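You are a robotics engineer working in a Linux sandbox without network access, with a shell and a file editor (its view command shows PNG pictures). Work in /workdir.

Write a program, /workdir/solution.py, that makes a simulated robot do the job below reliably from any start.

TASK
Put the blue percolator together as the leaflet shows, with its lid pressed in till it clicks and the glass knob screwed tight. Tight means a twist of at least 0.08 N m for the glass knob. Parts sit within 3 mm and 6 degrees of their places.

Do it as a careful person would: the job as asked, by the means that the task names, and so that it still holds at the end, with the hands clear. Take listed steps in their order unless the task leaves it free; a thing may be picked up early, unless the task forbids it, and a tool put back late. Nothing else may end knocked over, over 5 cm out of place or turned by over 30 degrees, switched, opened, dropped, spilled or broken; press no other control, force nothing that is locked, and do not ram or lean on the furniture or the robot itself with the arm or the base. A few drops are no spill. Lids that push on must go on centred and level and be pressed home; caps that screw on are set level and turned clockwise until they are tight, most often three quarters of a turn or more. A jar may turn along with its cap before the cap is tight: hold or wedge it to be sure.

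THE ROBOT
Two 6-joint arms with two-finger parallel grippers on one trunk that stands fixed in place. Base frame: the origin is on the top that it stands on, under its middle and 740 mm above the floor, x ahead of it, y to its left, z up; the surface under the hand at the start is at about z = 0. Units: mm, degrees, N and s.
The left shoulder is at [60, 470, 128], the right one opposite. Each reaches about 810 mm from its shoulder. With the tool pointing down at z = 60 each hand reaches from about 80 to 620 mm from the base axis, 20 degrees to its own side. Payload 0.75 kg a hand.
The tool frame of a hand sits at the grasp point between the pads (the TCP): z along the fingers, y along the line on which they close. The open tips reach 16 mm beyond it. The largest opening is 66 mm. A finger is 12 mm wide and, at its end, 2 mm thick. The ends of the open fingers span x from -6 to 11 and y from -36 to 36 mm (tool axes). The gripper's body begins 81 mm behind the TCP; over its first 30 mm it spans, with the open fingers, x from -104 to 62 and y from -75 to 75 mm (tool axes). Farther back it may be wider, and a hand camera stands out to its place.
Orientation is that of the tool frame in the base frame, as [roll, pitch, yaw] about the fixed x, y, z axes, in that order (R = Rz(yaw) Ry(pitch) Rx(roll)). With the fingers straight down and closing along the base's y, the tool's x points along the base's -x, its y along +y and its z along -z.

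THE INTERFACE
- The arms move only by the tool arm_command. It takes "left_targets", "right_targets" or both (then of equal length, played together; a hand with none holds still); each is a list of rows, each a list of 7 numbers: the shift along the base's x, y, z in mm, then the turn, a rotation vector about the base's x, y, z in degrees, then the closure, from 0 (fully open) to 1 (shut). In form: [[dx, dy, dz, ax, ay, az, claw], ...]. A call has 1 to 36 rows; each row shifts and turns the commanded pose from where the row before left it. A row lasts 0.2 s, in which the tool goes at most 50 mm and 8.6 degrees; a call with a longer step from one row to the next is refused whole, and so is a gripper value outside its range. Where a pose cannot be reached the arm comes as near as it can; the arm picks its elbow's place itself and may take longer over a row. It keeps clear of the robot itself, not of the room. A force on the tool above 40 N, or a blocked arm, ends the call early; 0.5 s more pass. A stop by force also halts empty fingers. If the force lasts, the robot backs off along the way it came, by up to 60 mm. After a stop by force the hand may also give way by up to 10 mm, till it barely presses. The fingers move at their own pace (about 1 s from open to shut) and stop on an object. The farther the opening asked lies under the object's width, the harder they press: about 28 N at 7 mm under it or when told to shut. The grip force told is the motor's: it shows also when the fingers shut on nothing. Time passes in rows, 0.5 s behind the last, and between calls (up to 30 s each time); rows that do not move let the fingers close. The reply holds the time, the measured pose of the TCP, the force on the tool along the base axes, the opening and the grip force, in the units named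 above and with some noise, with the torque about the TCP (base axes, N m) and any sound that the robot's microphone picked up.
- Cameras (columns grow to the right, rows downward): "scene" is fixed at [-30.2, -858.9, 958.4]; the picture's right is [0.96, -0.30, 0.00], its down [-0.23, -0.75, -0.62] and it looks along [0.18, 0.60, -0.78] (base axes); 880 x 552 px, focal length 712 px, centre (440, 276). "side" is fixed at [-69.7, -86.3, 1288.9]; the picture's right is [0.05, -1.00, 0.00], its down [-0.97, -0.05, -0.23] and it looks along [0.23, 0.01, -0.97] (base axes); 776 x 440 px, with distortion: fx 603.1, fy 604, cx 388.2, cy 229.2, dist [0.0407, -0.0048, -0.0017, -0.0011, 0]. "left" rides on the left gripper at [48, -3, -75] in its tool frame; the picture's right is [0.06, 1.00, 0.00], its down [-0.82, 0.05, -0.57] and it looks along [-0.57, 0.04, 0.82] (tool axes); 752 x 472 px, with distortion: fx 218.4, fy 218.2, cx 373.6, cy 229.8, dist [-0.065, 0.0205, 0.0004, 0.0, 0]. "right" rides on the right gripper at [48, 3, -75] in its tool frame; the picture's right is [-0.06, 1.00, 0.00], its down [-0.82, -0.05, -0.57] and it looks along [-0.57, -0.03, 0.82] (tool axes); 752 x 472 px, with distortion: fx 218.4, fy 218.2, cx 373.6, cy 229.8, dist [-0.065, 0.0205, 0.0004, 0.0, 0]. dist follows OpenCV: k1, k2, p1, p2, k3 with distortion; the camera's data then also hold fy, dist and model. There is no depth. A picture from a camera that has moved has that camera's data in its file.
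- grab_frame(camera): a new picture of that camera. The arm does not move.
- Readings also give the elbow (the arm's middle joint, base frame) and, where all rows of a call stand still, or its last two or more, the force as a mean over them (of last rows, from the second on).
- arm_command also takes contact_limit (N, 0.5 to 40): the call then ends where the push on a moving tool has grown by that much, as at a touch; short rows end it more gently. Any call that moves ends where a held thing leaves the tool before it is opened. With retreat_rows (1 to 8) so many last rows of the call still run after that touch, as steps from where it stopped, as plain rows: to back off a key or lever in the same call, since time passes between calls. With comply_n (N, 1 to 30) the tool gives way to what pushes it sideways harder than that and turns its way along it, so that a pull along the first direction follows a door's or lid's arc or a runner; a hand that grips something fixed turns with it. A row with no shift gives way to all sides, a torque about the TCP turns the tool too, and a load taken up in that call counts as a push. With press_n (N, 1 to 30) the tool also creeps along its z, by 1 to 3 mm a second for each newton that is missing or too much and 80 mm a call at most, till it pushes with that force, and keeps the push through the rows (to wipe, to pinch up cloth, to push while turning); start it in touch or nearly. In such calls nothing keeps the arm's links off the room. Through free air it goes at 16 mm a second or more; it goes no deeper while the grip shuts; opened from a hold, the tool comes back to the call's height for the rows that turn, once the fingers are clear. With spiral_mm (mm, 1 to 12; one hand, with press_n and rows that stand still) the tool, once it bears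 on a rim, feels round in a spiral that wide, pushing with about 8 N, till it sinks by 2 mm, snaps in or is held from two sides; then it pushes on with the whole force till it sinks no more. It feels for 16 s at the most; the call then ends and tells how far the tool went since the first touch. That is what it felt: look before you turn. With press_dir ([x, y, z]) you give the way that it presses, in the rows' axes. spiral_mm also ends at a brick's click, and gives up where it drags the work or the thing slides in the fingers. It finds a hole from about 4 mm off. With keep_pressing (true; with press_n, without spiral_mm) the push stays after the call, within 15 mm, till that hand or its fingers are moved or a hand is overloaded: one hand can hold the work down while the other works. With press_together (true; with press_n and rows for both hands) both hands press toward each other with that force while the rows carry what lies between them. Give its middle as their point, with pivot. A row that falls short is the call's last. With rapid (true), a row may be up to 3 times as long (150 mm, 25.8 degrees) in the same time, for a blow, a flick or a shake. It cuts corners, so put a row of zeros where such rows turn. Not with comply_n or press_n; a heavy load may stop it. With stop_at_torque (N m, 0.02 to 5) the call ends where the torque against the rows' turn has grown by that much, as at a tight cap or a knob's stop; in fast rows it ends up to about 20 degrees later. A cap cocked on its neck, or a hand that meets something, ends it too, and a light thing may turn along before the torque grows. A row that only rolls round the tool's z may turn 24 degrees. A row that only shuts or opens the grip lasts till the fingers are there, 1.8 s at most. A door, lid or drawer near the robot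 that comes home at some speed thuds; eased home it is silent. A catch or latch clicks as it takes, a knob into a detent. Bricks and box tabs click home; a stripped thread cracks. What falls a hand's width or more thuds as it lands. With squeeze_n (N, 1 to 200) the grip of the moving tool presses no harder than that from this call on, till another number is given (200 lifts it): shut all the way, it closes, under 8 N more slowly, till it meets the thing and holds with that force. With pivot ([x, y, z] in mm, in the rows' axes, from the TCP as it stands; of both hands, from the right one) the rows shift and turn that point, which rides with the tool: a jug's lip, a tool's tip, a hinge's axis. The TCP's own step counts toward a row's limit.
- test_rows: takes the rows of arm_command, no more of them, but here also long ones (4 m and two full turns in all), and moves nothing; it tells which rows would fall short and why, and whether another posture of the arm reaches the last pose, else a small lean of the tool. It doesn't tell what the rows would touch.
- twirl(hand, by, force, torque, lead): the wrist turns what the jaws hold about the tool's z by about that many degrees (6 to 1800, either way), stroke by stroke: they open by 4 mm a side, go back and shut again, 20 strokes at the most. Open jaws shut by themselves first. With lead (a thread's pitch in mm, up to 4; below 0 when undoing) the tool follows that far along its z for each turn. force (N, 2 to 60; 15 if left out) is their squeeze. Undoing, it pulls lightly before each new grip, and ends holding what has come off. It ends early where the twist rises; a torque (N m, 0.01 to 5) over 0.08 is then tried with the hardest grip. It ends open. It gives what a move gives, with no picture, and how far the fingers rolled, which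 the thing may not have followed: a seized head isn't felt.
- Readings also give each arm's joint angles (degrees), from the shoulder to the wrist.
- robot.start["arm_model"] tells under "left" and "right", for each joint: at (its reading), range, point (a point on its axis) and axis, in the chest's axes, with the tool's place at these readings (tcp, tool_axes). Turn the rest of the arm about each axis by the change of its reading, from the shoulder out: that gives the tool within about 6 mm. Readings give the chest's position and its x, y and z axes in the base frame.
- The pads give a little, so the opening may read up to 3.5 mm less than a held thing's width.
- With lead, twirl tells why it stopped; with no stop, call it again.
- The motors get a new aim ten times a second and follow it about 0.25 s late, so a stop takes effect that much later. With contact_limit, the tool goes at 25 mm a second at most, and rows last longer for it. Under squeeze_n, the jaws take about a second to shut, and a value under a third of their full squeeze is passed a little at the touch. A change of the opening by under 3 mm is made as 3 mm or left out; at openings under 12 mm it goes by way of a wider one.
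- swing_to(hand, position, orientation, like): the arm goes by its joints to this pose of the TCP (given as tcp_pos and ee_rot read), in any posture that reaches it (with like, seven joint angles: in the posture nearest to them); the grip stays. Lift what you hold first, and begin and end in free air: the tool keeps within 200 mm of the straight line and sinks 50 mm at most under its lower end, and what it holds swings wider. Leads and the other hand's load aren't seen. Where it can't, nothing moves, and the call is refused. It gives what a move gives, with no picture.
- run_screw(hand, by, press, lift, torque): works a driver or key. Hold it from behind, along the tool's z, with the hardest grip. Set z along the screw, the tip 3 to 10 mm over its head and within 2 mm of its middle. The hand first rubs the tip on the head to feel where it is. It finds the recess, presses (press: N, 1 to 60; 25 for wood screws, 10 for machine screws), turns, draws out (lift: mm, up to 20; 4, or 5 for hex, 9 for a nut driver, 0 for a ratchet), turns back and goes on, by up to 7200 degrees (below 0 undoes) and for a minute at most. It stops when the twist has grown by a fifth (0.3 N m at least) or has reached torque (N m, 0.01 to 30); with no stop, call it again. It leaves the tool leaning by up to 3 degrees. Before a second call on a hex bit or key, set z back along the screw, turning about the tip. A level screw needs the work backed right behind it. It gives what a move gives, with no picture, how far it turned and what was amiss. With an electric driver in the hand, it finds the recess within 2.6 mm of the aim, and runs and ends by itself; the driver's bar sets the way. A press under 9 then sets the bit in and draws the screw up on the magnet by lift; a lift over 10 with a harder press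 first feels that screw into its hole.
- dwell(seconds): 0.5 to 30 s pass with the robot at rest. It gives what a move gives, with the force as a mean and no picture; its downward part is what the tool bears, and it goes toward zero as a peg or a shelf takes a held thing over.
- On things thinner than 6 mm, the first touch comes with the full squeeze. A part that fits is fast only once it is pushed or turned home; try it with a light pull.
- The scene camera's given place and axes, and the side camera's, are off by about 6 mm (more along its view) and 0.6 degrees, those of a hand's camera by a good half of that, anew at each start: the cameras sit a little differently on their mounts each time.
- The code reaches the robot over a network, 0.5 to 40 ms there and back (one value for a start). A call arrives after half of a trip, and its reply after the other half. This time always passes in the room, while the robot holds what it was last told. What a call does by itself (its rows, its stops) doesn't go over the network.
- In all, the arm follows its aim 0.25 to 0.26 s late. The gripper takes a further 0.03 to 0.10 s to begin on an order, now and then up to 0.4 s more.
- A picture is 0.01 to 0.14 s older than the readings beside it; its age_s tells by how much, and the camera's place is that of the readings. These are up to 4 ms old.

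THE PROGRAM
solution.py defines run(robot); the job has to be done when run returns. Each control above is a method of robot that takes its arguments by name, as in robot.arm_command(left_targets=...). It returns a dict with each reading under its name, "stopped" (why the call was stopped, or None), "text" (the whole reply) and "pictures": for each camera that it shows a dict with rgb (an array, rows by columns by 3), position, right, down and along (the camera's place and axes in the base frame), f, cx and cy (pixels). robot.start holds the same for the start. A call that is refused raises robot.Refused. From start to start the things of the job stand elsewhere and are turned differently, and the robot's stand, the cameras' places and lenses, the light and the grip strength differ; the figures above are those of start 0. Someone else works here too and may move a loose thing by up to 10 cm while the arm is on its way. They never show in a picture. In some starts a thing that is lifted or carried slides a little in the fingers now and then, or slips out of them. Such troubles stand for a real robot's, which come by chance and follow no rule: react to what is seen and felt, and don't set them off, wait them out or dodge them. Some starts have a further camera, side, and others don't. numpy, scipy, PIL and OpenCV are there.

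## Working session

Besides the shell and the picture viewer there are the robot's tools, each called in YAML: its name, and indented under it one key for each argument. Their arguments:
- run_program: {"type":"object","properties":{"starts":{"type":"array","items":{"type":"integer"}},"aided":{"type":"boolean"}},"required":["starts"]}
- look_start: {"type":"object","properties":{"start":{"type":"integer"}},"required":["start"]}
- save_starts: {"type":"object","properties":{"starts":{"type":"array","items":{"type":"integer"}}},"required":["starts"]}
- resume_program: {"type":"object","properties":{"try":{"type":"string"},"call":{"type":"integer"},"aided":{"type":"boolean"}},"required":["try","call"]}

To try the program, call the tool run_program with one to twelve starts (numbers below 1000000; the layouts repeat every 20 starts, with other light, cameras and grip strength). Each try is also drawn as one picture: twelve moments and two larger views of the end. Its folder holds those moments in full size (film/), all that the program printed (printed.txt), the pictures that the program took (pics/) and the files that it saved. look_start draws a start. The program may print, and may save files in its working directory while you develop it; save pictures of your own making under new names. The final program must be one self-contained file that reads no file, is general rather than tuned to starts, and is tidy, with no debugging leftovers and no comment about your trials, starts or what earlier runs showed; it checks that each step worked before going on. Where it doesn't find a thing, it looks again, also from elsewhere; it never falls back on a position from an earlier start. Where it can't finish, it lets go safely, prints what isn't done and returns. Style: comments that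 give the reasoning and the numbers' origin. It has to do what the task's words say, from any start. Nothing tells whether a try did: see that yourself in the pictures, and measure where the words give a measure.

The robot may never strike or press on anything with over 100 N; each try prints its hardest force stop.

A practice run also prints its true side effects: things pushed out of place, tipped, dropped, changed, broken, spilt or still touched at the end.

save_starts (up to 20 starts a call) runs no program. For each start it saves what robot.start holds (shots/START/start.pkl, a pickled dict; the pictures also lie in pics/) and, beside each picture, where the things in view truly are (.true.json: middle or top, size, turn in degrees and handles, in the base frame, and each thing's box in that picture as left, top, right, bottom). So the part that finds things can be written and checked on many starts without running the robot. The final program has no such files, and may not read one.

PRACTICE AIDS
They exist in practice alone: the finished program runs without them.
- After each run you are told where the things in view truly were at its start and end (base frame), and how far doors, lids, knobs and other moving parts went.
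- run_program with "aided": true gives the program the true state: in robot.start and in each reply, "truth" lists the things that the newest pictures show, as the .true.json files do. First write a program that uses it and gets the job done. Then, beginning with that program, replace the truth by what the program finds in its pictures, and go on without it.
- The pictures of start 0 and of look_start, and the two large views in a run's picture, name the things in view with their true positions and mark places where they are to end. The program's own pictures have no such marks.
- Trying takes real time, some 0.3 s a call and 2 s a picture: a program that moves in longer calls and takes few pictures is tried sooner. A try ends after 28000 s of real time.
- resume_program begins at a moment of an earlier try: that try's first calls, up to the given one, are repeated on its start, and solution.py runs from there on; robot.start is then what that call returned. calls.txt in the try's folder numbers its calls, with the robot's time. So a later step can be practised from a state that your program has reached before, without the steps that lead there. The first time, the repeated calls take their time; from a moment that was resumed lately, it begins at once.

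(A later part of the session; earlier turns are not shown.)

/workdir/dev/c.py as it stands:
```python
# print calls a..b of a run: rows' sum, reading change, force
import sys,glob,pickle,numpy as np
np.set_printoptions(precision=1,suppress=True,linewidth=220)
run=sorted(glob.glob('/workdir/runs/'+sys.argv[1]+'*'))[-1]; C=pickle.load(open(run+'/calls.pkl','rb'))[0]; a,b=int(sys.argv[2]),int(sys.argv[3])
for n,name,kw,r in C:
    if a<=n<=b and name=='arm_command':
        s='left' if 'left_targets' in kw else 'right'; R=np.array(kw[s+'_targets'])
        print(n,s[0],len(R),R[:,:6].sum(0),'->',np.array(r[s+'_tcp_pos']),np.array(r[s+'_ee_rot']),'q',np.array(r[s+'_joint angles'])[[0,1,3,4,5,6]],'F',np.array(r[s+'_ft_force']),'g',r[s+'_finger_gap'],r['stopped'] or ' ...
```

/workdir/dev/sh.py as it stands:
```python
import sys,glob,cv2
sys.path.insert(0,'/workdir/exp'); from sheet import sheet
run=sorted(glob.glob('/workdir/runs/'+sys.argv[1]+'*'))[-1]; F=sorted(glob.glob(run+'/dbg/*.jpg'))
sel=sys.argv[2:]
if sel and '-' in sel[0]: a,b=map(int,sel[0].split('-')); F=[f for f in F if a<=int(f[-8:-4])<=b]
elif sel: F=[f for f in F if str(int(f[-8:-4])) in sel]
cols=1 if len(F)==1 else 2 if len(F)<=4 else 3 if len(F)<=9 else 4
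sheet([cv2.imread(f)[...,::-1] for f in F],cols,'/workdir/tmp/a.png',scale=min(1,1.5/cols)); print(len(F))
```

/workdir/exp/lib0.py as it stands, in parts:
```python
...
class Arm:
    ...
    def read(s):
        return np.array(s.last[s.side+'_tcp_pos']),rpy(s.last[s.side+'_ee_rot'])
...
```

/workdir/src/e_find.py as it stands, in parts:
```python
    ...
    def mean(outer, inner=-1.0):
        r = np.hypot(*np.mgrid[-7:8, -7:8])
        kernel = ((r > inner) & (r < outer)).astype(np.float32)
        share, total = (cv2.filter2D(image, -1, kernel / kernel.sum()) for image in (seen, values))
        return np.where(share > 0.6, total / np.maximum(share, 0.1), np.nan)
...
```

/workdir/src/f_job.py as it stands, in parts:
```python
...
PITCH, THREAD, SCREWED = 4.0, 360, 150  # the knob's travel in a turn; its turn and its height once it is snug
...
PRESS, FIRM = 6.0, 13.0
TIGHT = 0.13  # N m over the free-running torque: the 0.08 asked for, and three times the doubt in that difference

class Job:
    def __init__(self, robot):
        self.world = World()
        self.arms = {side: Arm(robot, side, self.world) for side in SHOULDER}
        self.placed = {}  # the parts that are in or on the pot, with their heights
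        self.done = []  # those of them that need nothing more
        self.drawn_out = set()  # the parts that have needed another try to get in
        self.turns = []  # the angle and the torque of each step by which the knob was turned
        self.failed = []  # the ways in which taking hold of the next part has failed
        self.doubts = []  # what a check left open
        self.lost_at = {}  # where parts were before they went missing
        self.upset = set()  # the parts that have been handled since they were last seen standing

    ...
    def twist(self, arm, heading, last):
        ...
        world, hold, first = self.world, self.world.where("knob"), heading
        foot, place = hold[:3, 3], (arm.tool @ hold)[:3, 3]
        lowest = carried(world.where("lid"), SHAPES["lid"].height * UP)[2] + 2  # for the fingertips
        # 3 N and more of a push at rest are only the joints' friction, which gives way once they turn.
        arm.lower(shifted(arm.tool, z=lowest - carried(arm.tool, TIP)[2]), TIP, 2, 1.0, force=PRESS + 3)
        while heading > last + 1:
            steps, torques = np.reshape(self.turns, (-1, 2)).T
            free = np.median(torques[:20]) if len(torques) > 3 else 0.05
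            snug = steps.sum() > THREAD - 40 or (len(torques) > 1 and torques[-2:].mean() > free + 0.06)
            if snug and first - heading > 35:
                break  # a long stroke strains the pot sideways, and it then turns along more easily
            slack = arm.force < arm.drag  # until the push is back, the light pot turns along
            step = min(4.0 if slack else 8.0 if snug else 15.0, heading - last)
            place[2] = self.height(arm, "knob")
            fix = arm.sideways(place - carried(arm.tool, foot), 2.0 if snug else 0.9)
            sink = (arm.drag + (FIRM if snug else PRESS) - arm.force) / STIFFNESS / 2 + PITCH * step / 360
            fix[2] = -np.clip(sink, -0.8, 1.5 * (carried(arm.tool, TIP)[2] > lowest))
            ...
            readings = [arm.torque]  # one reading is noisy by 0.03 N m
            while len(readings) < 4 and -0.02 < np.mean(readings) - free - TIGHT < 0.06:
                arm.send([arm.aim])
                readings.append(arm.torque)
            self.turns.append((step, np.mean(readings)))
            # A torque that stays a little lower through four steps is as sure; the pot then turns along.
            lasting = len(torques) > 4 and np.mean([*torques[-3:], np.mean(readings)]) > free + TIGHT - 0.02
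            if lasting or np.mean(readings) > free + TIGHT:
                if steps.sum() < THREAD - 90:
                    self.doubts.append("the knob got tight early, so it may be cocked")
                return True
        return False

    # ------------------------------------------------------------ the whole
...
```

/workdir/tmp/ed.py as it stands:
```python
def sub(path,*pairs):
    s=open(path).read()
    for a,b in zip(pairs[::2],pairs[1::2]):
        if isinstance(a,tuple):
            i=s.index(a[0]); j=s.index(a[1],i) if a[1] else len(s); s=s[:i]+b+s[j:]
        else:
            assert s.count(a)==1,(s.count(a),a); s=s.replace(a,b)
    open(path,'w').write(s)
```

```bash
cd /workdir && grep -n -A32 "^SHAPES" src/a_base.py; python3 dev/c.py 051_start262 395 434 | cut -c1-200
```

```text
176:SHAPES = {
177-    "pot": Shape([(0, 0), (55, 0), (55, 4), (47.5, 135), (43.8, 135), (51, 4), (0, 4)],
178-                 [(55, 4), (47.6, 135), (43.8, 135)], [((55, 4), (47.5, 128))]),
179-    "stem": Shape([(0, 0), (25.2, 0), (25.2, 3.6), (4.2, 16), (4.2, 69), (9, 69), (9, 72.2), (4.2, 72.2),
180-                   (4.2, 131), (2.2, 135), (0, 135)],
181-                  [(25.2, 3.6), (9, 72.2), (4.2, 131), (2.2, 135)],
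182-                  [((4.2, 18), (4.2, 68)), ((4.2, 76), (4.2, 131))], [(25.2, 0), (9, 69), (4.2, 131)]),
183-    "basket": Shape([(4.8, 0), (30, 0), (30, 44.6), (29, 45), (27.4, 45), (27.4, 2), (7.5, 2), (7.5, 40),
184-                     (4.8, 40), (4.8, 0)],
185-                    [(30, 0), (30, 44.6), (27.4, 45), (7.5, 40), (4.8, 40)], [((30, 0), (30, 44))],
186-                    [(4.8, 0), (30, 0), (30, 44.6)]),
187-    "plate": Shape([(4.7, 5), (23, 5), (23, 0), (27, 0), (27, 5.5), (30.9, 5.5), (30.9, 7.4), (9.9, 7.8),
188-                    (9.9, 18.2), (4.7, 18.2), (4.7, 5)],
189-                   [(30.9, 7.4), (9.9, 7.8), (9.9, 18.2), (4.7, 18.2)],
190-                   under=[(4.7, 5), (23, 0), (27, 0), (30.9, 5.5)]),
191-    "lid": Shape([(11.75, 18), (39.5, 6), (39.5, 0), (43.3, 0), (43.3, 6), (48.4, 6), (48.4, 7.8), (16.9, 20),
192-                  (16.9, 28), (11.75, 28), (11.75, 18)],
193-                 [(48.4, 7.8), (16.9, 28), (11.75, 28)], under=[(11.75, 18), (39.5, 0), (43.3, 0), (48.4, 6)]),
194-    "knob": Shape([(0, 0), (11, 0), (11, 7.5), (17, 7.5), (16, 20), (11, 27.5), (3, 30), (0, 30)],
195-                  [(11, 0), (17, 7.5), (16, 20), (11, 27.5), (3, 30)],
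196-                  [((11, 0), (11, 7.5)), ((17, 7.5), (16, 20)), ((16, 20), (11, 27.5))], glass=True),
197-}
198-
199-
200-class Fingers:
201-    """The two fingers in the tool frame, measured in the hand cameras' pictures."""
202-
203-    # Straight edges of one finger's silhouette: from, to, number of points. y counts from the pad.
204-    EDGES = [((5.0, 0.0, 16.55), (0.6, -0.05, 16.5), 5),
205-             ((-2.05, 0.28, 13.0), (-23.6, 6.25, -46.1), 24),
206-             ((9.56, 3.54, 13.1), (14.9, 14.9, -13.6), 16)]
207-    # Corners of two hulls that cover a finger in the picture: its blade and its root.
208-    HULLS = [[(10.3, 0, 16.5), (-0.8, 0, 16.5), (9, 2.5, 16.5), (-27, 7, -53), (19, 24, -34),
395 l 1 [ 0.  0. -2.  0.  0.  0.] -> [355.8   2.4  31.8] [-177.2    0.1  154.8] q [56.8 45.3 57.2  2.4 76.  31. ] F [ 1.  -0.7  2.8] g 59.8 
396 l 1 [ 0.3 -0.5 -2.   0.   0.   0. ] -> [355.9   1.9  29.6] [-177.2    0.1  154.8] q [56.8 45.5 57.2  2.4 75.7 31. ] F [ 1.1 -1.8  3.7] g 59.8 
397 l 1 [ 0.   0.  -1.4  0.   0.   0. ] -> [355.9   1.7  28.6] [-177.2    0.1  154.8] q [56.8 45.7 57.3  2.4 75.6 31. ] F [ 1.4 -1.3  4.6] g 59.8 
398 l 1 [ 0.  0. -1.  0.  0.  0.] -> [355.6   2.3  25.5] [-177.3    0.   154.8] q [56.8 45.8 57.6  2.4 75.2 31. ] F [ 1.8 -2.4  3.4] g 59.8 
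399 l 1 [0. 0. 0. 0. 0. 0.] -> [355.4   2.6  24.9] [-177.3    0.   154.8] q [56.8 45.8 57.8  2.4 75.1 31. ] F [ 1.7 -1.4  3.7] g 59.8 
401 l 3 [0. 0. 0. 0. 0. 0.] -> [355.2   3.1  22.4] [-177.3   -0.1  154.8] q [56.9 45.8 58.2  2.4 74.7 31. ] F [ 1.1 -1.8  1.9] g 32.3 
402 l 3 [-0.1  0.4 35.  -0.   0.  -0.2] -> [353.3   6.1  39.1] [-178.2   -1.7  154.7] q [56.8 45.6 55.3  2.5 79.7 31. ] F [ 2.3 -3.1 -6. ] g 32.3 
403 l 2 [ 1.8 -2.6 18.3 -1.5 -1.  -0.1] -> [355.9   2.2  57.3] [-177.2   -0.1  154.7] q [56.8 44.3 54.2  2.5 80.2 31. ] F [ 1.3 -3.2 -5.9] g 32.3 
404 l 1 [0. 0. 0. 0. 0. 0.] -> [355.9   2.3  57.6] [-177.2   -0.1  154.7] q [56.8 44.3 54.2  2.5 80.3 31. ] F [ 1.7 -2.3 -5.5] g 32.3 
406 l 20 [-31.   69.9 157.1   2.3   5.8 111.7] -> [328.6  64.9 224.8] [178.9  -0.4 -94.1] q [ 56.   27.9  50.8   1.2 101.7 142. ] F [  9.8 -14.7   5.4] g 32.3 
407 l 1 [ -1.    2.2 -20.6  -2.3   0.4   0.5] -> [327.4  68.2 204.4] [178.6  -2.7 -93.3] q [ 55.2  24.7  59.9   2.8  94.1 142. ] F [  8.6 -13.8   3.1] g 32.3 
408 l 2 [-58.   26.6  -0.9   0.1   0.1  -0.1] -> [269.3  94.7 208.2] [178.7  -3.1 -93.4] q [ 59.6  12.5  77.5   2.8  88.  146. ] F [  5.9 -10.    2.4] g 32.3 
409 l 1 [0. 0. 0. 0. 0. 0.] -> [269.1  95.4 207.6] [178.7  -3.  -93.4] q [ 59.6  12.4  77.8   2.8  88.  146. ] F [  7.  -10.2   2.7] g 32.3 
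411 l 2 [-28.5 -20.6  -9.1   0.2   0.3   0. ] -> [239.6  76.1 207.1] [179.   -3.9 -93.6] q [ 64.2  12.4  77.9   2.8  86.7 150.4] F [ 0.6 -2.   3.2] g 32.3 
412 l 1 [ 0.  -0.3 -3.9  0.9  0.  -0. ] -> [240.4  76.  205.1] [179.3  -3.4 -93.1] q [ 64.3  12.6  78.    2.3  86.7 151.1] F [0.3 1.3 1.5] g 32.3 
413 l 1 [ 0.3  0.  -4.   0.   0.7 -0. ] -> [238.9  76.  200.2] [178.6  -3.1 -93.1] q [ 64.3  13.   78.5   2.8  86.5 151. ] F [-0.5  1.4  0.5] g 32.3 
414 l 1 [ 0.6 -1.2 -4.   0.   0.   0. ] -> [240.3  74.8 196.7] [178.5  -3.1 -93.1] q [ 64.2  13.4  78.5   2.8  86.1 150.9] F [-0.3 -0.3  2.2] g 32.3 
415 l 1 [ 0.  0. -4.  0.  0.  0.] -> [240.3  74.7 192.9] [178.5  -3.1 -93. ] q [ 64.2  13.5  79.2   2.8  85.4 150.9] F [ 0.4 -0.8  3.9] g 32.3 
416 l 1 [ 0.   0.  -3.6  0.   0.   0. ] -> [240.   75.1 189.3] [178.5  -3.  -93. ] q [ 64.2  13.5  79.8   2.8  84.7 150.9] F [ 0.3 -0.4  3.3] g 32.3 
417 l 1 [0. 0. 0. 0. 0. 0.] -> [240.   75.1 189.1] [178.5  -3.  -93. ] q [ 64.2  13.5  79.9   2.8  84.7 150.9] F [-0.1 -0.3  3. ] g 32.3 
419 l 1 [ 0.  -0.3 -4.   0.7 -0.   0. ] -> [240.2  74.5 184.9] [178.3  -2.6 -93. ] q [ 64.2  13.9  80.    2.8  84.6 150.9] F [1.4 0.5 2.2] g 32.3 
420 l 1 [ 0.   0.  -1.7  0.   0.   0. ] -> [240.3  74.6 183.4] [178.2  -2.5 -93. ] q [ 64.2  14.   80.1   2.8  84.4 150.9] F [ 0.5 -0.8  3.7] g 32.3 
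421 l 1 [ 0.  0. -2.  0.  0.  0.] -> [240.3  74.5 181.6] [178.2  -2.5 -93. ] q [ 64.2  14.1  80.4   2.8  84.1 150.9] F [-0.3  0.3  3.7] g 32.3 
422 l 1 [ 0.  0. -2.  0.  0.  0.] -> [240.1  74.6 179.7] [178.2  -2.5 -93. ] q [ 64.2  14.1  80.8   2.8  83.8 150.9] F [-0.3  0.5  3.8] g 32.3 
423 l 1 [ 0.   0.  -1.5  0.   0.   0. ] -> [240.3  74.8 177.6] [178.2  -2.5 -92.9] q [ 64.2  14.1  81.1   2.8  83.5 150.9] F [ 0.  -0.7  2.6] g 32.3 
424 l 1 [ 0.  0. -2.  0.  0.  0.] -> [240.3  74.4 176.9] [178.2  -2.6 -93. ] q [ 64.2  14.1  81.3   2.9  83.2 150.8] F [ 1.  -2.1  8.4] g 32.3 
425 l 4 [  0.6  -0.1   0.   -0.6  -0.5 -15. ] -> [240.8  74.1 177. ] [ 179.1   -3.  -107.7] q [ 64.2  14.1  81.3   2.8  83.  136.1] F [ 0.1 -0.2  4.3] g 32.3 
426 l 4 [  0.6  -0.3   0.   -0.6  -0.5 -15. ] -> [239.8  73.9 176.8] [ 179.6   -3.5 -122.4] q [ 64.1  14.2  81.3   3.3  83.1 121.3] F [-3.2  4.7  3.6] g 32.3 
427 l 4 [  1.6   0.1   0.   -0.6  -0.5 -15. ] -> [238.2  73.4 176.8] [-179.9   -3.8 -137.7] q [ 64.2  14.3  81.    3.7  83.5 106.1] F [-3.1  2.   4.6] g 32.3 
428 l 4 [  3.4  -0.5   0.   -0.6  -0.5 -15. ] -> [240.1  72.8 176.7] [-179.2   -3.8 -153. ] q [63.9 14.8 80.4  3.8 84.  90.5] F [-6.5 10.3  2.6] g 32.3 
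429 l 2 [ 1.9 -0.1  0.  -0.2 -0.1 -4. ] -> [244.5  73.7 176.7] [-179.2   -3.7 -157.4] q [63.3 15.2 79.7  3.9 84.5 85.5] F [-5.8  9.1  1.7] g 32.3 
430 l 2 [-1.6 -1.   0.  -0.2 -0.1 -4. ] -> [246.3  73.7 176.9] [-178.8   -3.8 -160.1] q [63.  15.2 79.7  3.9 84.3 82.6] F [-3.8  6.6  3.7] g 32.3 
431 l 1 [0. 0. 0. 0. 0. 0.] -> [246.3  73.7 176.9] [-178.8   -3.8 -160.4] q [63.  15.2 79.7  3.9 84.3 82.3] F [-4.4  7.1  2.9] g 32.3 
432 l 1 [0. 0. 0. 0. 0. 0.] -> [246.3  73.7 176.9] [-178.8   -3.8 -160.4] q [63.  15.2 79.7  3.9 84.3 82.3] F [-4.2  6.5  3.1] g 32.3 
433 l 1 [0. 0. 0. 0. 0. 0.] -> [246.3  73.7 176.9] [-178.8   -3.8 -160.4] q [63.  15.2 79.7  3.9 84.3 82.2] F [-5.2  7.3  2.1] g 32.3 
```

```bash
cd /workdir && cat > tmp/e.py <<'EOF'
exec(open('tmp/ed.py').read())
sub('src/f_job.py',
'''        self.failed = []  # the ways''',
'''        self.binds = 0  # how often the knob has resisted before it could be tight
        self.failed = []  # the ways''',
'''                if steps.sum() < THREAD - 90:
                    self.doubts.append("the knob got tight early, so it may be cocked")
                return True
        return False
''',
'''                return self.surely_tight(first - heading, free)
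        return False

    def surely_tight(self, stroke, free):
        """Whether the knob, which resists after a stroke of so many degrees, is tight.

        It also binds when the hand has come to strain it sideways; a fresh grip puts that right.
        """
        early = sum(step for step, _ in self.turns) < THREAD - 90
        if (early or stroke > 55) and self.binds < 3:
            self.binds += 1
            self.turns = [(step, torque) for step, torque in self.turns if torque < free + SNUG]
            return False
        if early:
            self.doubts.append("the knob got tight early, so it may be cocked")
        return True
''',
'''torques[-2:].mean() > free + 0.06)''','''torques[-2:].mean() > free + SNUG)''',
'''TIGHT = 0.13  # N m over''','''SNUG = 0.06  # N m over the free-running torque at which the knob begins to bear: twice the readings' noise
TIGHT = 0.13  # N m over''')
EOF
python3 tmp/e.py; grep -n -B12 -A60 "sat askew" runs/051_start259/log.txt | cut -c1-230
```

```text
79- 256   approach 2 calls [0.4 0.7 1.3] drag 4.4
80- 258   look plate 0.70/93/s2 pot 0.91/105/s1 knob 0.73/63/s0 | hand [ 2.9 -0.1 27.5] lean [9.  0.9] gap 18.3 {plate [251.0, -70.0] t1 y116 z149.0}
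81- 263   approach 5 calls [-0.4 -0.1 -0.2] drag 5.4
82- 269   lower True 6 calls [ 0.2 -0.2  0.5] F 4.5 drag 4.8
83- 271   lower True 2 calls [ 0.5 -0.9 -0.3] F 2.8 drag 4.4
84- 281   lower False 10 calls [-0.2  0.1 -5.8] F 9.2 drag 4.0
85- 281 leave left plate
86- 286   look plate 0.79/51/s14 basket 0.50/110/s2 stem 0.60/54/s4 pot 0.89/129/s1 knob 0.69/63/s0 
87- 293   approach 7 calls [0.5 0.5 1. ] drag 4.2
88- 295   lower True 2 calls [ 0.6  0.9 -0.5] F 4.1 drag 4.0
89- 304   lower False 9 calls [-0.4 -0.  -2.1] F 9.6 drag 3.8
90- 307   look ~plate 0.71/98/s27 plate 0.72/104/s12 basket 0.47/94/s4 stem 0.50/52/s4 pot 0.88/121/s9 knob 0.69/64/s0 
91: 309 PRINT Setback: the plate sat askew.
92- 309 recover
93- 310    !! None left hand out of reach, approached as far as the arm can: row 2 (row 2: the arm is stretched; short by 5.0 mm and 0.0 degrees)
94- 310 PRINT Setback: the left arm stopped: out of reach.
95- 310 recover
96- 310 fit left plate -189.76269307219863
97- 315   look plate 0.63/96/s5 basket 0.72/114/s1 stem 0.48/80/s2 pot 0.84/77/s1 knob 0.61/41/s1 | hand [ 4.6 -0.3 27.2] lean [6.4 1. ] gap 18.3 {plate [206.0, -59.0] t2 y133 z164.0}
98- 345 PRINT Setback: the left hand doesn't get to its place.
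99- 345 recover
100- 348 fit left plate -204.8338960326314
101- 353   look plate 0.60/96/s1 basket 0.77/110/s1 stem 0.45/80/s1 pot 0.87/75/s0 knob 0.63/62/s1 | hand [ 4.9 -0.2 26.9] lean [6.5 0.7] gap 18.3 {plate [209.0, -49.0] t1 y119 z168.0}
102- 383   approach 29 calls [ 1.2 -3.   3.3] drag 4.6
103- 385   look plate 0.72/96/s0 pot 0.90/108/s1 knob 0.71/64/s0 | hand [ 5.  -0.2 26.6] lean [6.4 0.7] gap 18.3 {plate [250.0, -67.0] t1 y118 z148.0}
104- 389   approach 4 calls [ 0.3 -0.  -1.3] drag 4.2
105- 392   lower True 3 calls [ 0.7 -0.8  2. ] F 3.6 drag 4.5
106- 395   lower True 3 calls [0.1 0.3 0.6] F 5.2 drag 4.3
107- 404   lower False 9 calls [ 0.1  0.1 -5. ] F 8.8 drag 4.2
108- 404 leave left plate
109- 409   look plate 0.72/111/s1 basket 0.50/111/s2 stem 0.56/51/s6 pot 0.89/131/s0 knob 0.73/62/s0 
110- 409   seat [  0.2  -0.6 115.1] lean 1.3 {plate [252.0, -71.0] t0 y118 z116.0} {pot [250.0, -69.0] t0 y128 z0.0}
111- 409 add lid
112- 409 pick lid ('right', array([ 22., 344.,  39.,   0.,   0.,   0.,   0.]), 'Grip', None)
113- 415   look lid 0.68/166/s3 ~pot 0.51/30/s7 
114- 418   look lid 0.68/154/s2 
115- 421   approach 3 calls [ 0.3 -0.7 -1.2] drag 3.7
116- 423   lower True 2 calls [ 0.   0.2 -0.4] F 3.9 drag 4.0
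117- 425   lower True 2 calls [-0.3  0.2 -0.2] F 3.6 drag 3.8
118- 427   look lid 0.68/150/s1 
119- 432   look lid 0.76/131/s0 | hand [ 4.2  0.1 39. ] lean [ 1.4 -0.3] gap 33.2 {lid [368.0, -349.0] t1 y-39 z35.0}
120- 432 fit right lid 63.81033174643646
121- 437   look lid 0.72/130/s1 plate 0.92/27/s2 basket 0.51/50/s3 pot 0.92/95/s0 | hand [ 4.1  0.1 39.3] lean [ 1.4 -0.1] gap 32.9 {lid [231.0, -29.0] t0 y-2 z156.0}
122- 439   approach 1 calls [-0.6 -0.  -1.5] drag 3.0
123- 441   look lid 0.69/130/s0 ~plate 0.80/16/s3 ~stem 0.52/18/s2 | hand [ 4.   0.1 39.5] lean [ 1.4 -0.1] gap 32.9 {lid [253.0, -69.0] t1 y-3 z144.0}
124- 453   approach 12 calls [-0.5  0.5  1. ] drag 3.0
125- 462   lower False 9 calls [ 0.  -0.4 -9.1] F 8.6 drag 2.6
126- 462 press_home right [ 4.   0.1 39.5]
127- 469    !! None heard: snap
128- 469   lower True 7 calls [ -0.4  -0.7 -20.8] F 15.3 drag 2.6
129- 469 leave right lid
130- 474   look lid 0.70/153/s0 
131- 474   seat [ -0.2  -0.2 129.6] lean 0.5 {lid [251.0, -70.0] t0 y-4 z129.0} {pot [250.0, -69.0] t0 y128 z0.0}
132- 474 add knob
133- 474 pick knob ('right', array([ 79., 142.,  24.,   0.,   0.,   9.,  -0.]), 'Grip', array([ 110., -240.,    0.]))
134- 479   look knob 0.60/53/s1 pot 0.84/52/s11 
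135- 482   look knob 0.50/53/s1 pot 0.80/34/s3 
136- 485   approach 3 calls [-0.2 -0.2 -0.2] drag 4.1
137- 489   lower True 4 calls [-0.3  0.1 -0.2] F 4.2 drag 4.2
138- 491   lower True 2 calls [-0.7  0.6  0.1] F 4.3 drag 4.3
139- 493   look knob 0.62/54/s3 
140- 493   review believed 0.90 lean 0 az 157 | best 0.92 lean 0 az 0  {knob [78.0, -337.0] t0 y132 z0.0}
141- 498   look knob 0.75/33/s5 | hand [ 1.7 -0.1 23.4] lean [13.5 -0.6] gap 32.2 {knob [79.0, -337.0] t0 y131 z35.0}
142- 498 put_down right knob [ 110. -240.    0.]
143- 498   setting (array([ 110., -240.,    0.]), 62.735226272107596, 0) [ 77. 242.  22. -15.  -1.  14.  -0.]
144- 502   look knob 0.62/33/s1 pot 0.68/32/s2 | hand [ 1.8 -0.1 23.1] lean [14.3 -0.3] gap 32.2 {knob [104.0, -238.0] t4 y115 z30.0}
145- 507   approach 5 calls [-1.2 -1.6 -0.8] drag 4.4
146- 514   lower False 7 calls [ -1.2  -1.2 -12.9] F 19.8 drag 4.1
147- 519   look knob 0.69/53/s2 pot 0.71/44/s2 
148- 519 pick knob ('right', array([ 78., 238.,  24.,   0.,   0.,   0.,  -0.]), 'Grip', None)
149- 524   look knob 0.75/54/s0 pot 0.94/34/s3 
150- 527   look knob 0.72/53/s0 pot 0.69/32/s6 
151- 530   approach 3 calls [0.5 0.1 0.6] drag 3.8
```

```bash
cd /workdir && grep -h "Setback\|Stopped\|Not done" runs/0{3,4,5}*/printed.txt | sed -E 's/^[0-9]+ //; s/[0-9]+/N/g; s/(left|right)/S/' | sort | uniq -c | sort -rn | head -40; grep -l "askew\|look right" runs/*/printed.txt; python3 dev/sh.py 051_start259 286 307 409
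```

```text
     14 Setback: the S arm stopped: stopped in row N (right hand): the held thing left the tool.
     13 Setback: the basket isn't where it was.
     12 Setback: the plate isn't where it was.
     10 Setback: the S arm stopped: out of reach.
      9 Setback: the S arm stopped: stopped in row N (left hand): the held thing left the tool.
      7 Setback: the S arm stopped: stopped in row N (right hand): the held thing left the tool; the commanded pose is now the measured one.
      5 Setback: the knob isn't where it was.
      4 Setback: the S arm stopped: stopped in row N (left hand): the held thing left the tool; the commanded pose is now the measured one.
      2 Setback: the fingers closed to N mm, which isn't the knob.
      2 Setback: the S hand doesn't get to its place.
      1 Stopped: the knob doesn't get tight.
      1 Setback: the stem stuck N mm above its seat.
      1 Setback: the plate stuck N mm above its seat.
      1 Setback: the plate sat askew.
      1 Setback: the lid isn't where it was.
      1 Not done: the knob isn't in place.
      1 Not done: the knob got tight early, so it may be cocked.
      1 <run_path>.Setback: the knob stuck N mm above its seat
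      1     raise Setback("the %s %s" % (name, why))
runs/016_start1/printed.txt
runs/020_start45/printed.txt
runs/020_start54/printed.txt
runs/051_start259/printed.txt
3
```

View /workdir/tmp/a.png

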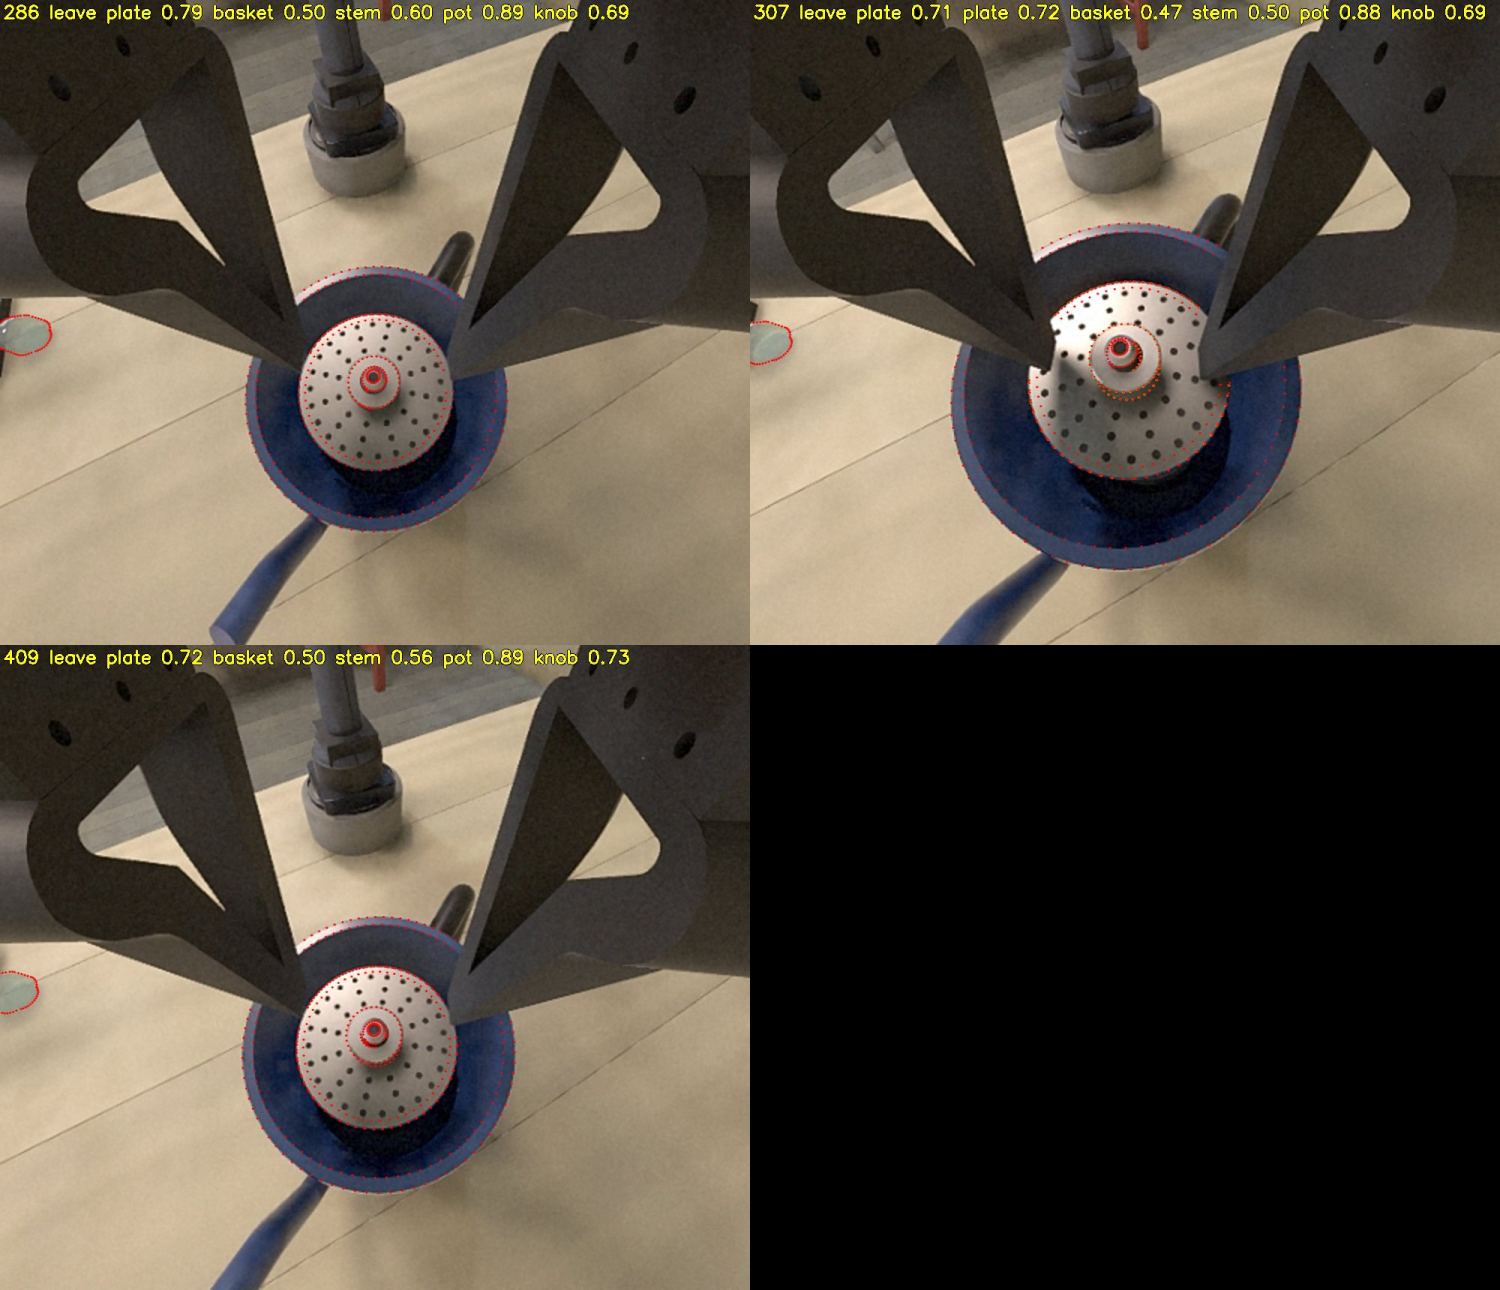

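```bash
cd /workdir && cat dev/off.py; sed -n '/^def confirm/,/^def identify/p' src/e_find.py | head -90
```

```text
# offline helpers
import sys,glob,pickle,time,os
os.environ.setdefault('OMP_NUM_THREADS','1'); os.environ.setdefault('OPENBLAS_NUM_THREADS','1')
sys.path.insert(0,'/workdir/exp')
exec(compile(''.join(open(f).read() for f in sorted(glob.glob('/workdir/src/*.py'))),'all_src','exec'))
from sheet import sheet
np.set_printoptions(precision=2,suppress=True,linewidth=200)
NAMES={'percolator pot':'pot','pump stem':'stem','percolator basket':'basket','spreader plate':'plate','percolator lid':'lid','glass knob':'knob','leaflet':'leaflet'}
def load(run):
    L=pickle.load(open(f'/workdir/runs/{run}/log.pkl','rb')); M={}
    for sd in ('left','right'):
        A=[inverse(read_pose(l['state'],sd))@camera_pose(l['pictures'][sd]) for l in L if sd in l['pictures']]
        if A: A=np.mean(A,0); M[sd]=pose(A[:3,3],nearest_rotation(A[:3,:3]))
    S=[]
    for l in L:
        c=list(l['pictures'])[0]
        s=Shot(l['pictures'][c],c,M[c],l['state'][c+'_finger_gap']) if c in M else None; S.append(s)
    T={NAMES[t['name']]:t for l in L for t in l.get('truth',[])}
    import json
    for f in glob.glob('/workdir/shots/%d/pics/*.true.json'%(int(run.split('start')[1])%20)):
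        for t in json.load(open(f))['things']: T.setdefault(NAMES[t['name']],t)
    return S,T
def draw(shot,ms,crop=None,zoom=3,gam=.7,mask=False):
    im=((shot.rgb/255)**gam*255).astype(np.uint8)
    if mask: im[shot.free==0]=im[shot.free==0]//2+np.array([0,60,0],np.uint8)
    P=[m.project(m.shift)[0] for m in ms]
    if crop is None and sum(map(len,P)):
        A=np.vstack(P); c=(A.min(0)+A.max(0))/2; h=max(np.ptp(A,axis=0).max()/2+8,24); crop=(c[0]-h,c[1]-h,2*h,2*h); zoom=200/h
    if crop is None: crop=(176,0,400,400); zoom=1
    x0,y0,w,h=crop
    out=cv2.warpAffine(im,np.array([[zoom,0,-x0*zoom],[0,zoom,-y0*zoom]],float),(int(round(w*zoom)),int(round(h*zoom))),flags=cv2.INTER_CUBIC)
    for p in P:
        for q in p: cv2.circle(out,tuple(np.round((q-[x0,y0])*zoom*16).astype(int)),16,(255,0,0),-1,cv2.LINE_AA,4)
    return out
def label(im,t):
    cv2.putText(im,t,(4,16),0,.5,(0,0,0),3); cv2.putText(im,t,(4,16),0,.5,(255,255,0),1); return im
import json
def picture(run,n,cam):
    f=f'/workdir/runs/{run}/pics/%03d_{cam}'%n; p=json.load(open(f+'.json')); p['rgb']=cv2.imread(f+'.png')[...,::-1]; return p
def load2(run,want=lambda n,tag:True):
    out=[]; calls,shots=pickle.load(open(f'/workdir/runs/{run}/calls.pkl','rb'))[:2]
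    files=sorted(k for k in (int(os.path.basename(f).split('_')[0]) for f in glob.glob(f'/workdir/runs/{run}/pics/*.png')) if k)
    grabs=[c[0] for c in calls if c[1]=='grab_frame']; file=dict(zip(grabs[::-1],files[::-1]))
    for n,tag,side,mount,gap,before,truth in shots:
        if not want(n,tag): continue
        k=max(c[0] for c in calls if c[1]=='grab_frame' and c[0]<=n and c[2]['camera']==side)
        s=Shot(picture(run,file[k],side),side,mount,gap); W=World(); W.x,W.P,W.anchor,W.holder,W.leaflet=before[:5]; W.on=before[6] if len(before)>6 else {n:'pot' if not W.holder[n] and W.where(n)[2,3]>2 else None for n in W.anchor}; W.mask_fingers(s)
        s.n,s.tag,s.W,s.truth,s.run=n,tag,W,truth,run; out.append(s)
    return out
def confirm(world, shot, name):
    """Whether a shot shows the part where the filter allows it to be; if so, the filter learns from it."""
    if world.on[name] == "lid":  # in its socket, the glass knob shows too little of its outline to be measured
        return False
    found = world.match(shot, name)
    if found.count < 22:
        return False
    # Clutter reaches a share of about 0.3; more the shorter the piece of outline and the wider the search.
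    # The knob's faint outline is spared that, as its green tint tells it from clutter.
    wide = 0.0 if world.holder[name] or name == "knob" else np.clip(0.015 * (found.reach - 3), 0, 0.15)
    if found.share < 0.3 + wide + (0.03 if found.whole > 0.6 else 10 / found.count):
        return False
    # For six degrees of freedom, a surprise over 17 is rarer than 1 in 100: the part may have shifted.
    if found.surprise > 17 and not world.holder[name] and found.share > 0.5:
        world.doubt(world.together(name), [8, 8, 0, 0, 0, 0])
        found = world.match(shot, name, found.pose)
    if found.surprise > 30:
        return False
    if name in ("lid", "knob") and not world.holder[name] and world.where(name)[2, 3] < 60:
        if not right_colour(shot, name, found.pose):
            return False
    world.accept(found)
    return True


def confirm_held(world, shot, name, lined_up):
    """Like confirm, for a held part. That it has slid is believed only if it explains the shot clearly better.

    Once it is lined up over its mouth, not even then: the mouth's rim looks just like the part, sunk.
    """
    def merit(doubt, handicap):
        guess = copy.deepcopy(world)
        guess.doubt([name], doubt)
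        found = guess.match(shot, name)
        return found.share - found.surprise / 40 - handicap
    ways = [(CREPT, 0.0), (SUNK, 0.11), (SLEWED, 0.15)]
    likeliest = CREPT if lined_up else max(ways, key=lambda entry: merit(*entry))[0]
    for doubt in (likeliest, SLEWED):
        world.doubt([name], doubt)
        if confirm(world, shot, name):
            return True
    return False


def strays(world, shots):
    """Places where something unknown lies on the top: they are bluer than the wood in every shot."""
    room, grid = Room(world), plane(np.arange(-160, 630, 3.0), np.arange(-800, 660, 3.0), 14.0)
    tints = np.array([read_off(shot, shot.blue, carried(world.seen_from(shot), grid)) for shot in shots])
    # The shots agree only to a few millimetres, and the stem is thin.
    wider = np.array([cv2.dilate(np.nan_to_num(t, nan=-1.0), np.ones((3, 3))) for t in tints])
    least = np.where(np.isnan(tints), 9, wider).min(0).astype(np.float32)
    rise = cv2.morphologyEx(least, cv2.MORPH_TOPHAT, np.ones((41, 41)))  # drops all that is wider than the lid
    odd = (rise > 0.06) & (np.isfinite(tints).sum(0) > 1) & (room.clearance(grid - 11 * UP) > 8)
    _, _, stats, middles = cv2.connectedComponentsWithStats(odd.astype(np.uint8))
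    cells = [(round(row), round(column)) for area, (column, row) in zip(9 * stats[1:, 4], middles[1:])
             if 250 < area < 12000]
    # A place that known things hide from every shot has their colour.
    eyes = [inverse(world.seen_from(shot))[:3, 3] for shot in shots]
    return [grid[cell] * [1, 1, 0] for cell in cells
            if any(np.isfinite(t[cell]) and room.clearance(np.linspace(grid[cell], eye, 40)).min() > 0
                   for t, eye in zip(tints, eyes))]


def suspects(world, shots, name):
    """The places that are worth a close look for a fallen part.

    One is the pot's mouth, but not for the knob: in outline, the lid's socket is too much like it.
    """
    standing = [fit.place for shot in shots for fit in sightings(world, shot, name) if fit.merit > 0.05]
    mouth = carried(world.where("pot"), SHAPES["pot"].height * UP)
    return standing + strays(world, shots) + [mouth] * (name != "knob")


def close_views(room, side, name, place):
    """Up to three poses of the tool that show a part at this place: from the left, behind and the right."""
    size, bearing = SHAPES[name].size, heading_of(place - SHOULDER[side])
    R, hand = downward(bearing), hand_points(OPEN)
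    # The camera's offsets for each millimetre of its height keep the part clear of the fingers in the picture.
    for back, left in ((0.1, 0.6), (0.45, 0.0), (0.1, -0.6)):
        for up in size + np.arange(115, 300, 30):
            eye = place + up * UP + (up - size / 2) * (left * way(bearing + 90) - back * way(bearing))
            tool = reachable(side, pose(eye - R @ CAMERA, R), 15)
            if in_bounds(tool, hand) and room.around([tool], hand)[0] > 25 and tool[2, 3] > place[2] + size + 25:
                yield tool
                break


def showing(world, shots, name, point):
    """The shots in which nothing known hides this point of a part, the nearest first."""
    at = {shot: carried(world.seen_from(shot), [point]) for shot in shots}
```

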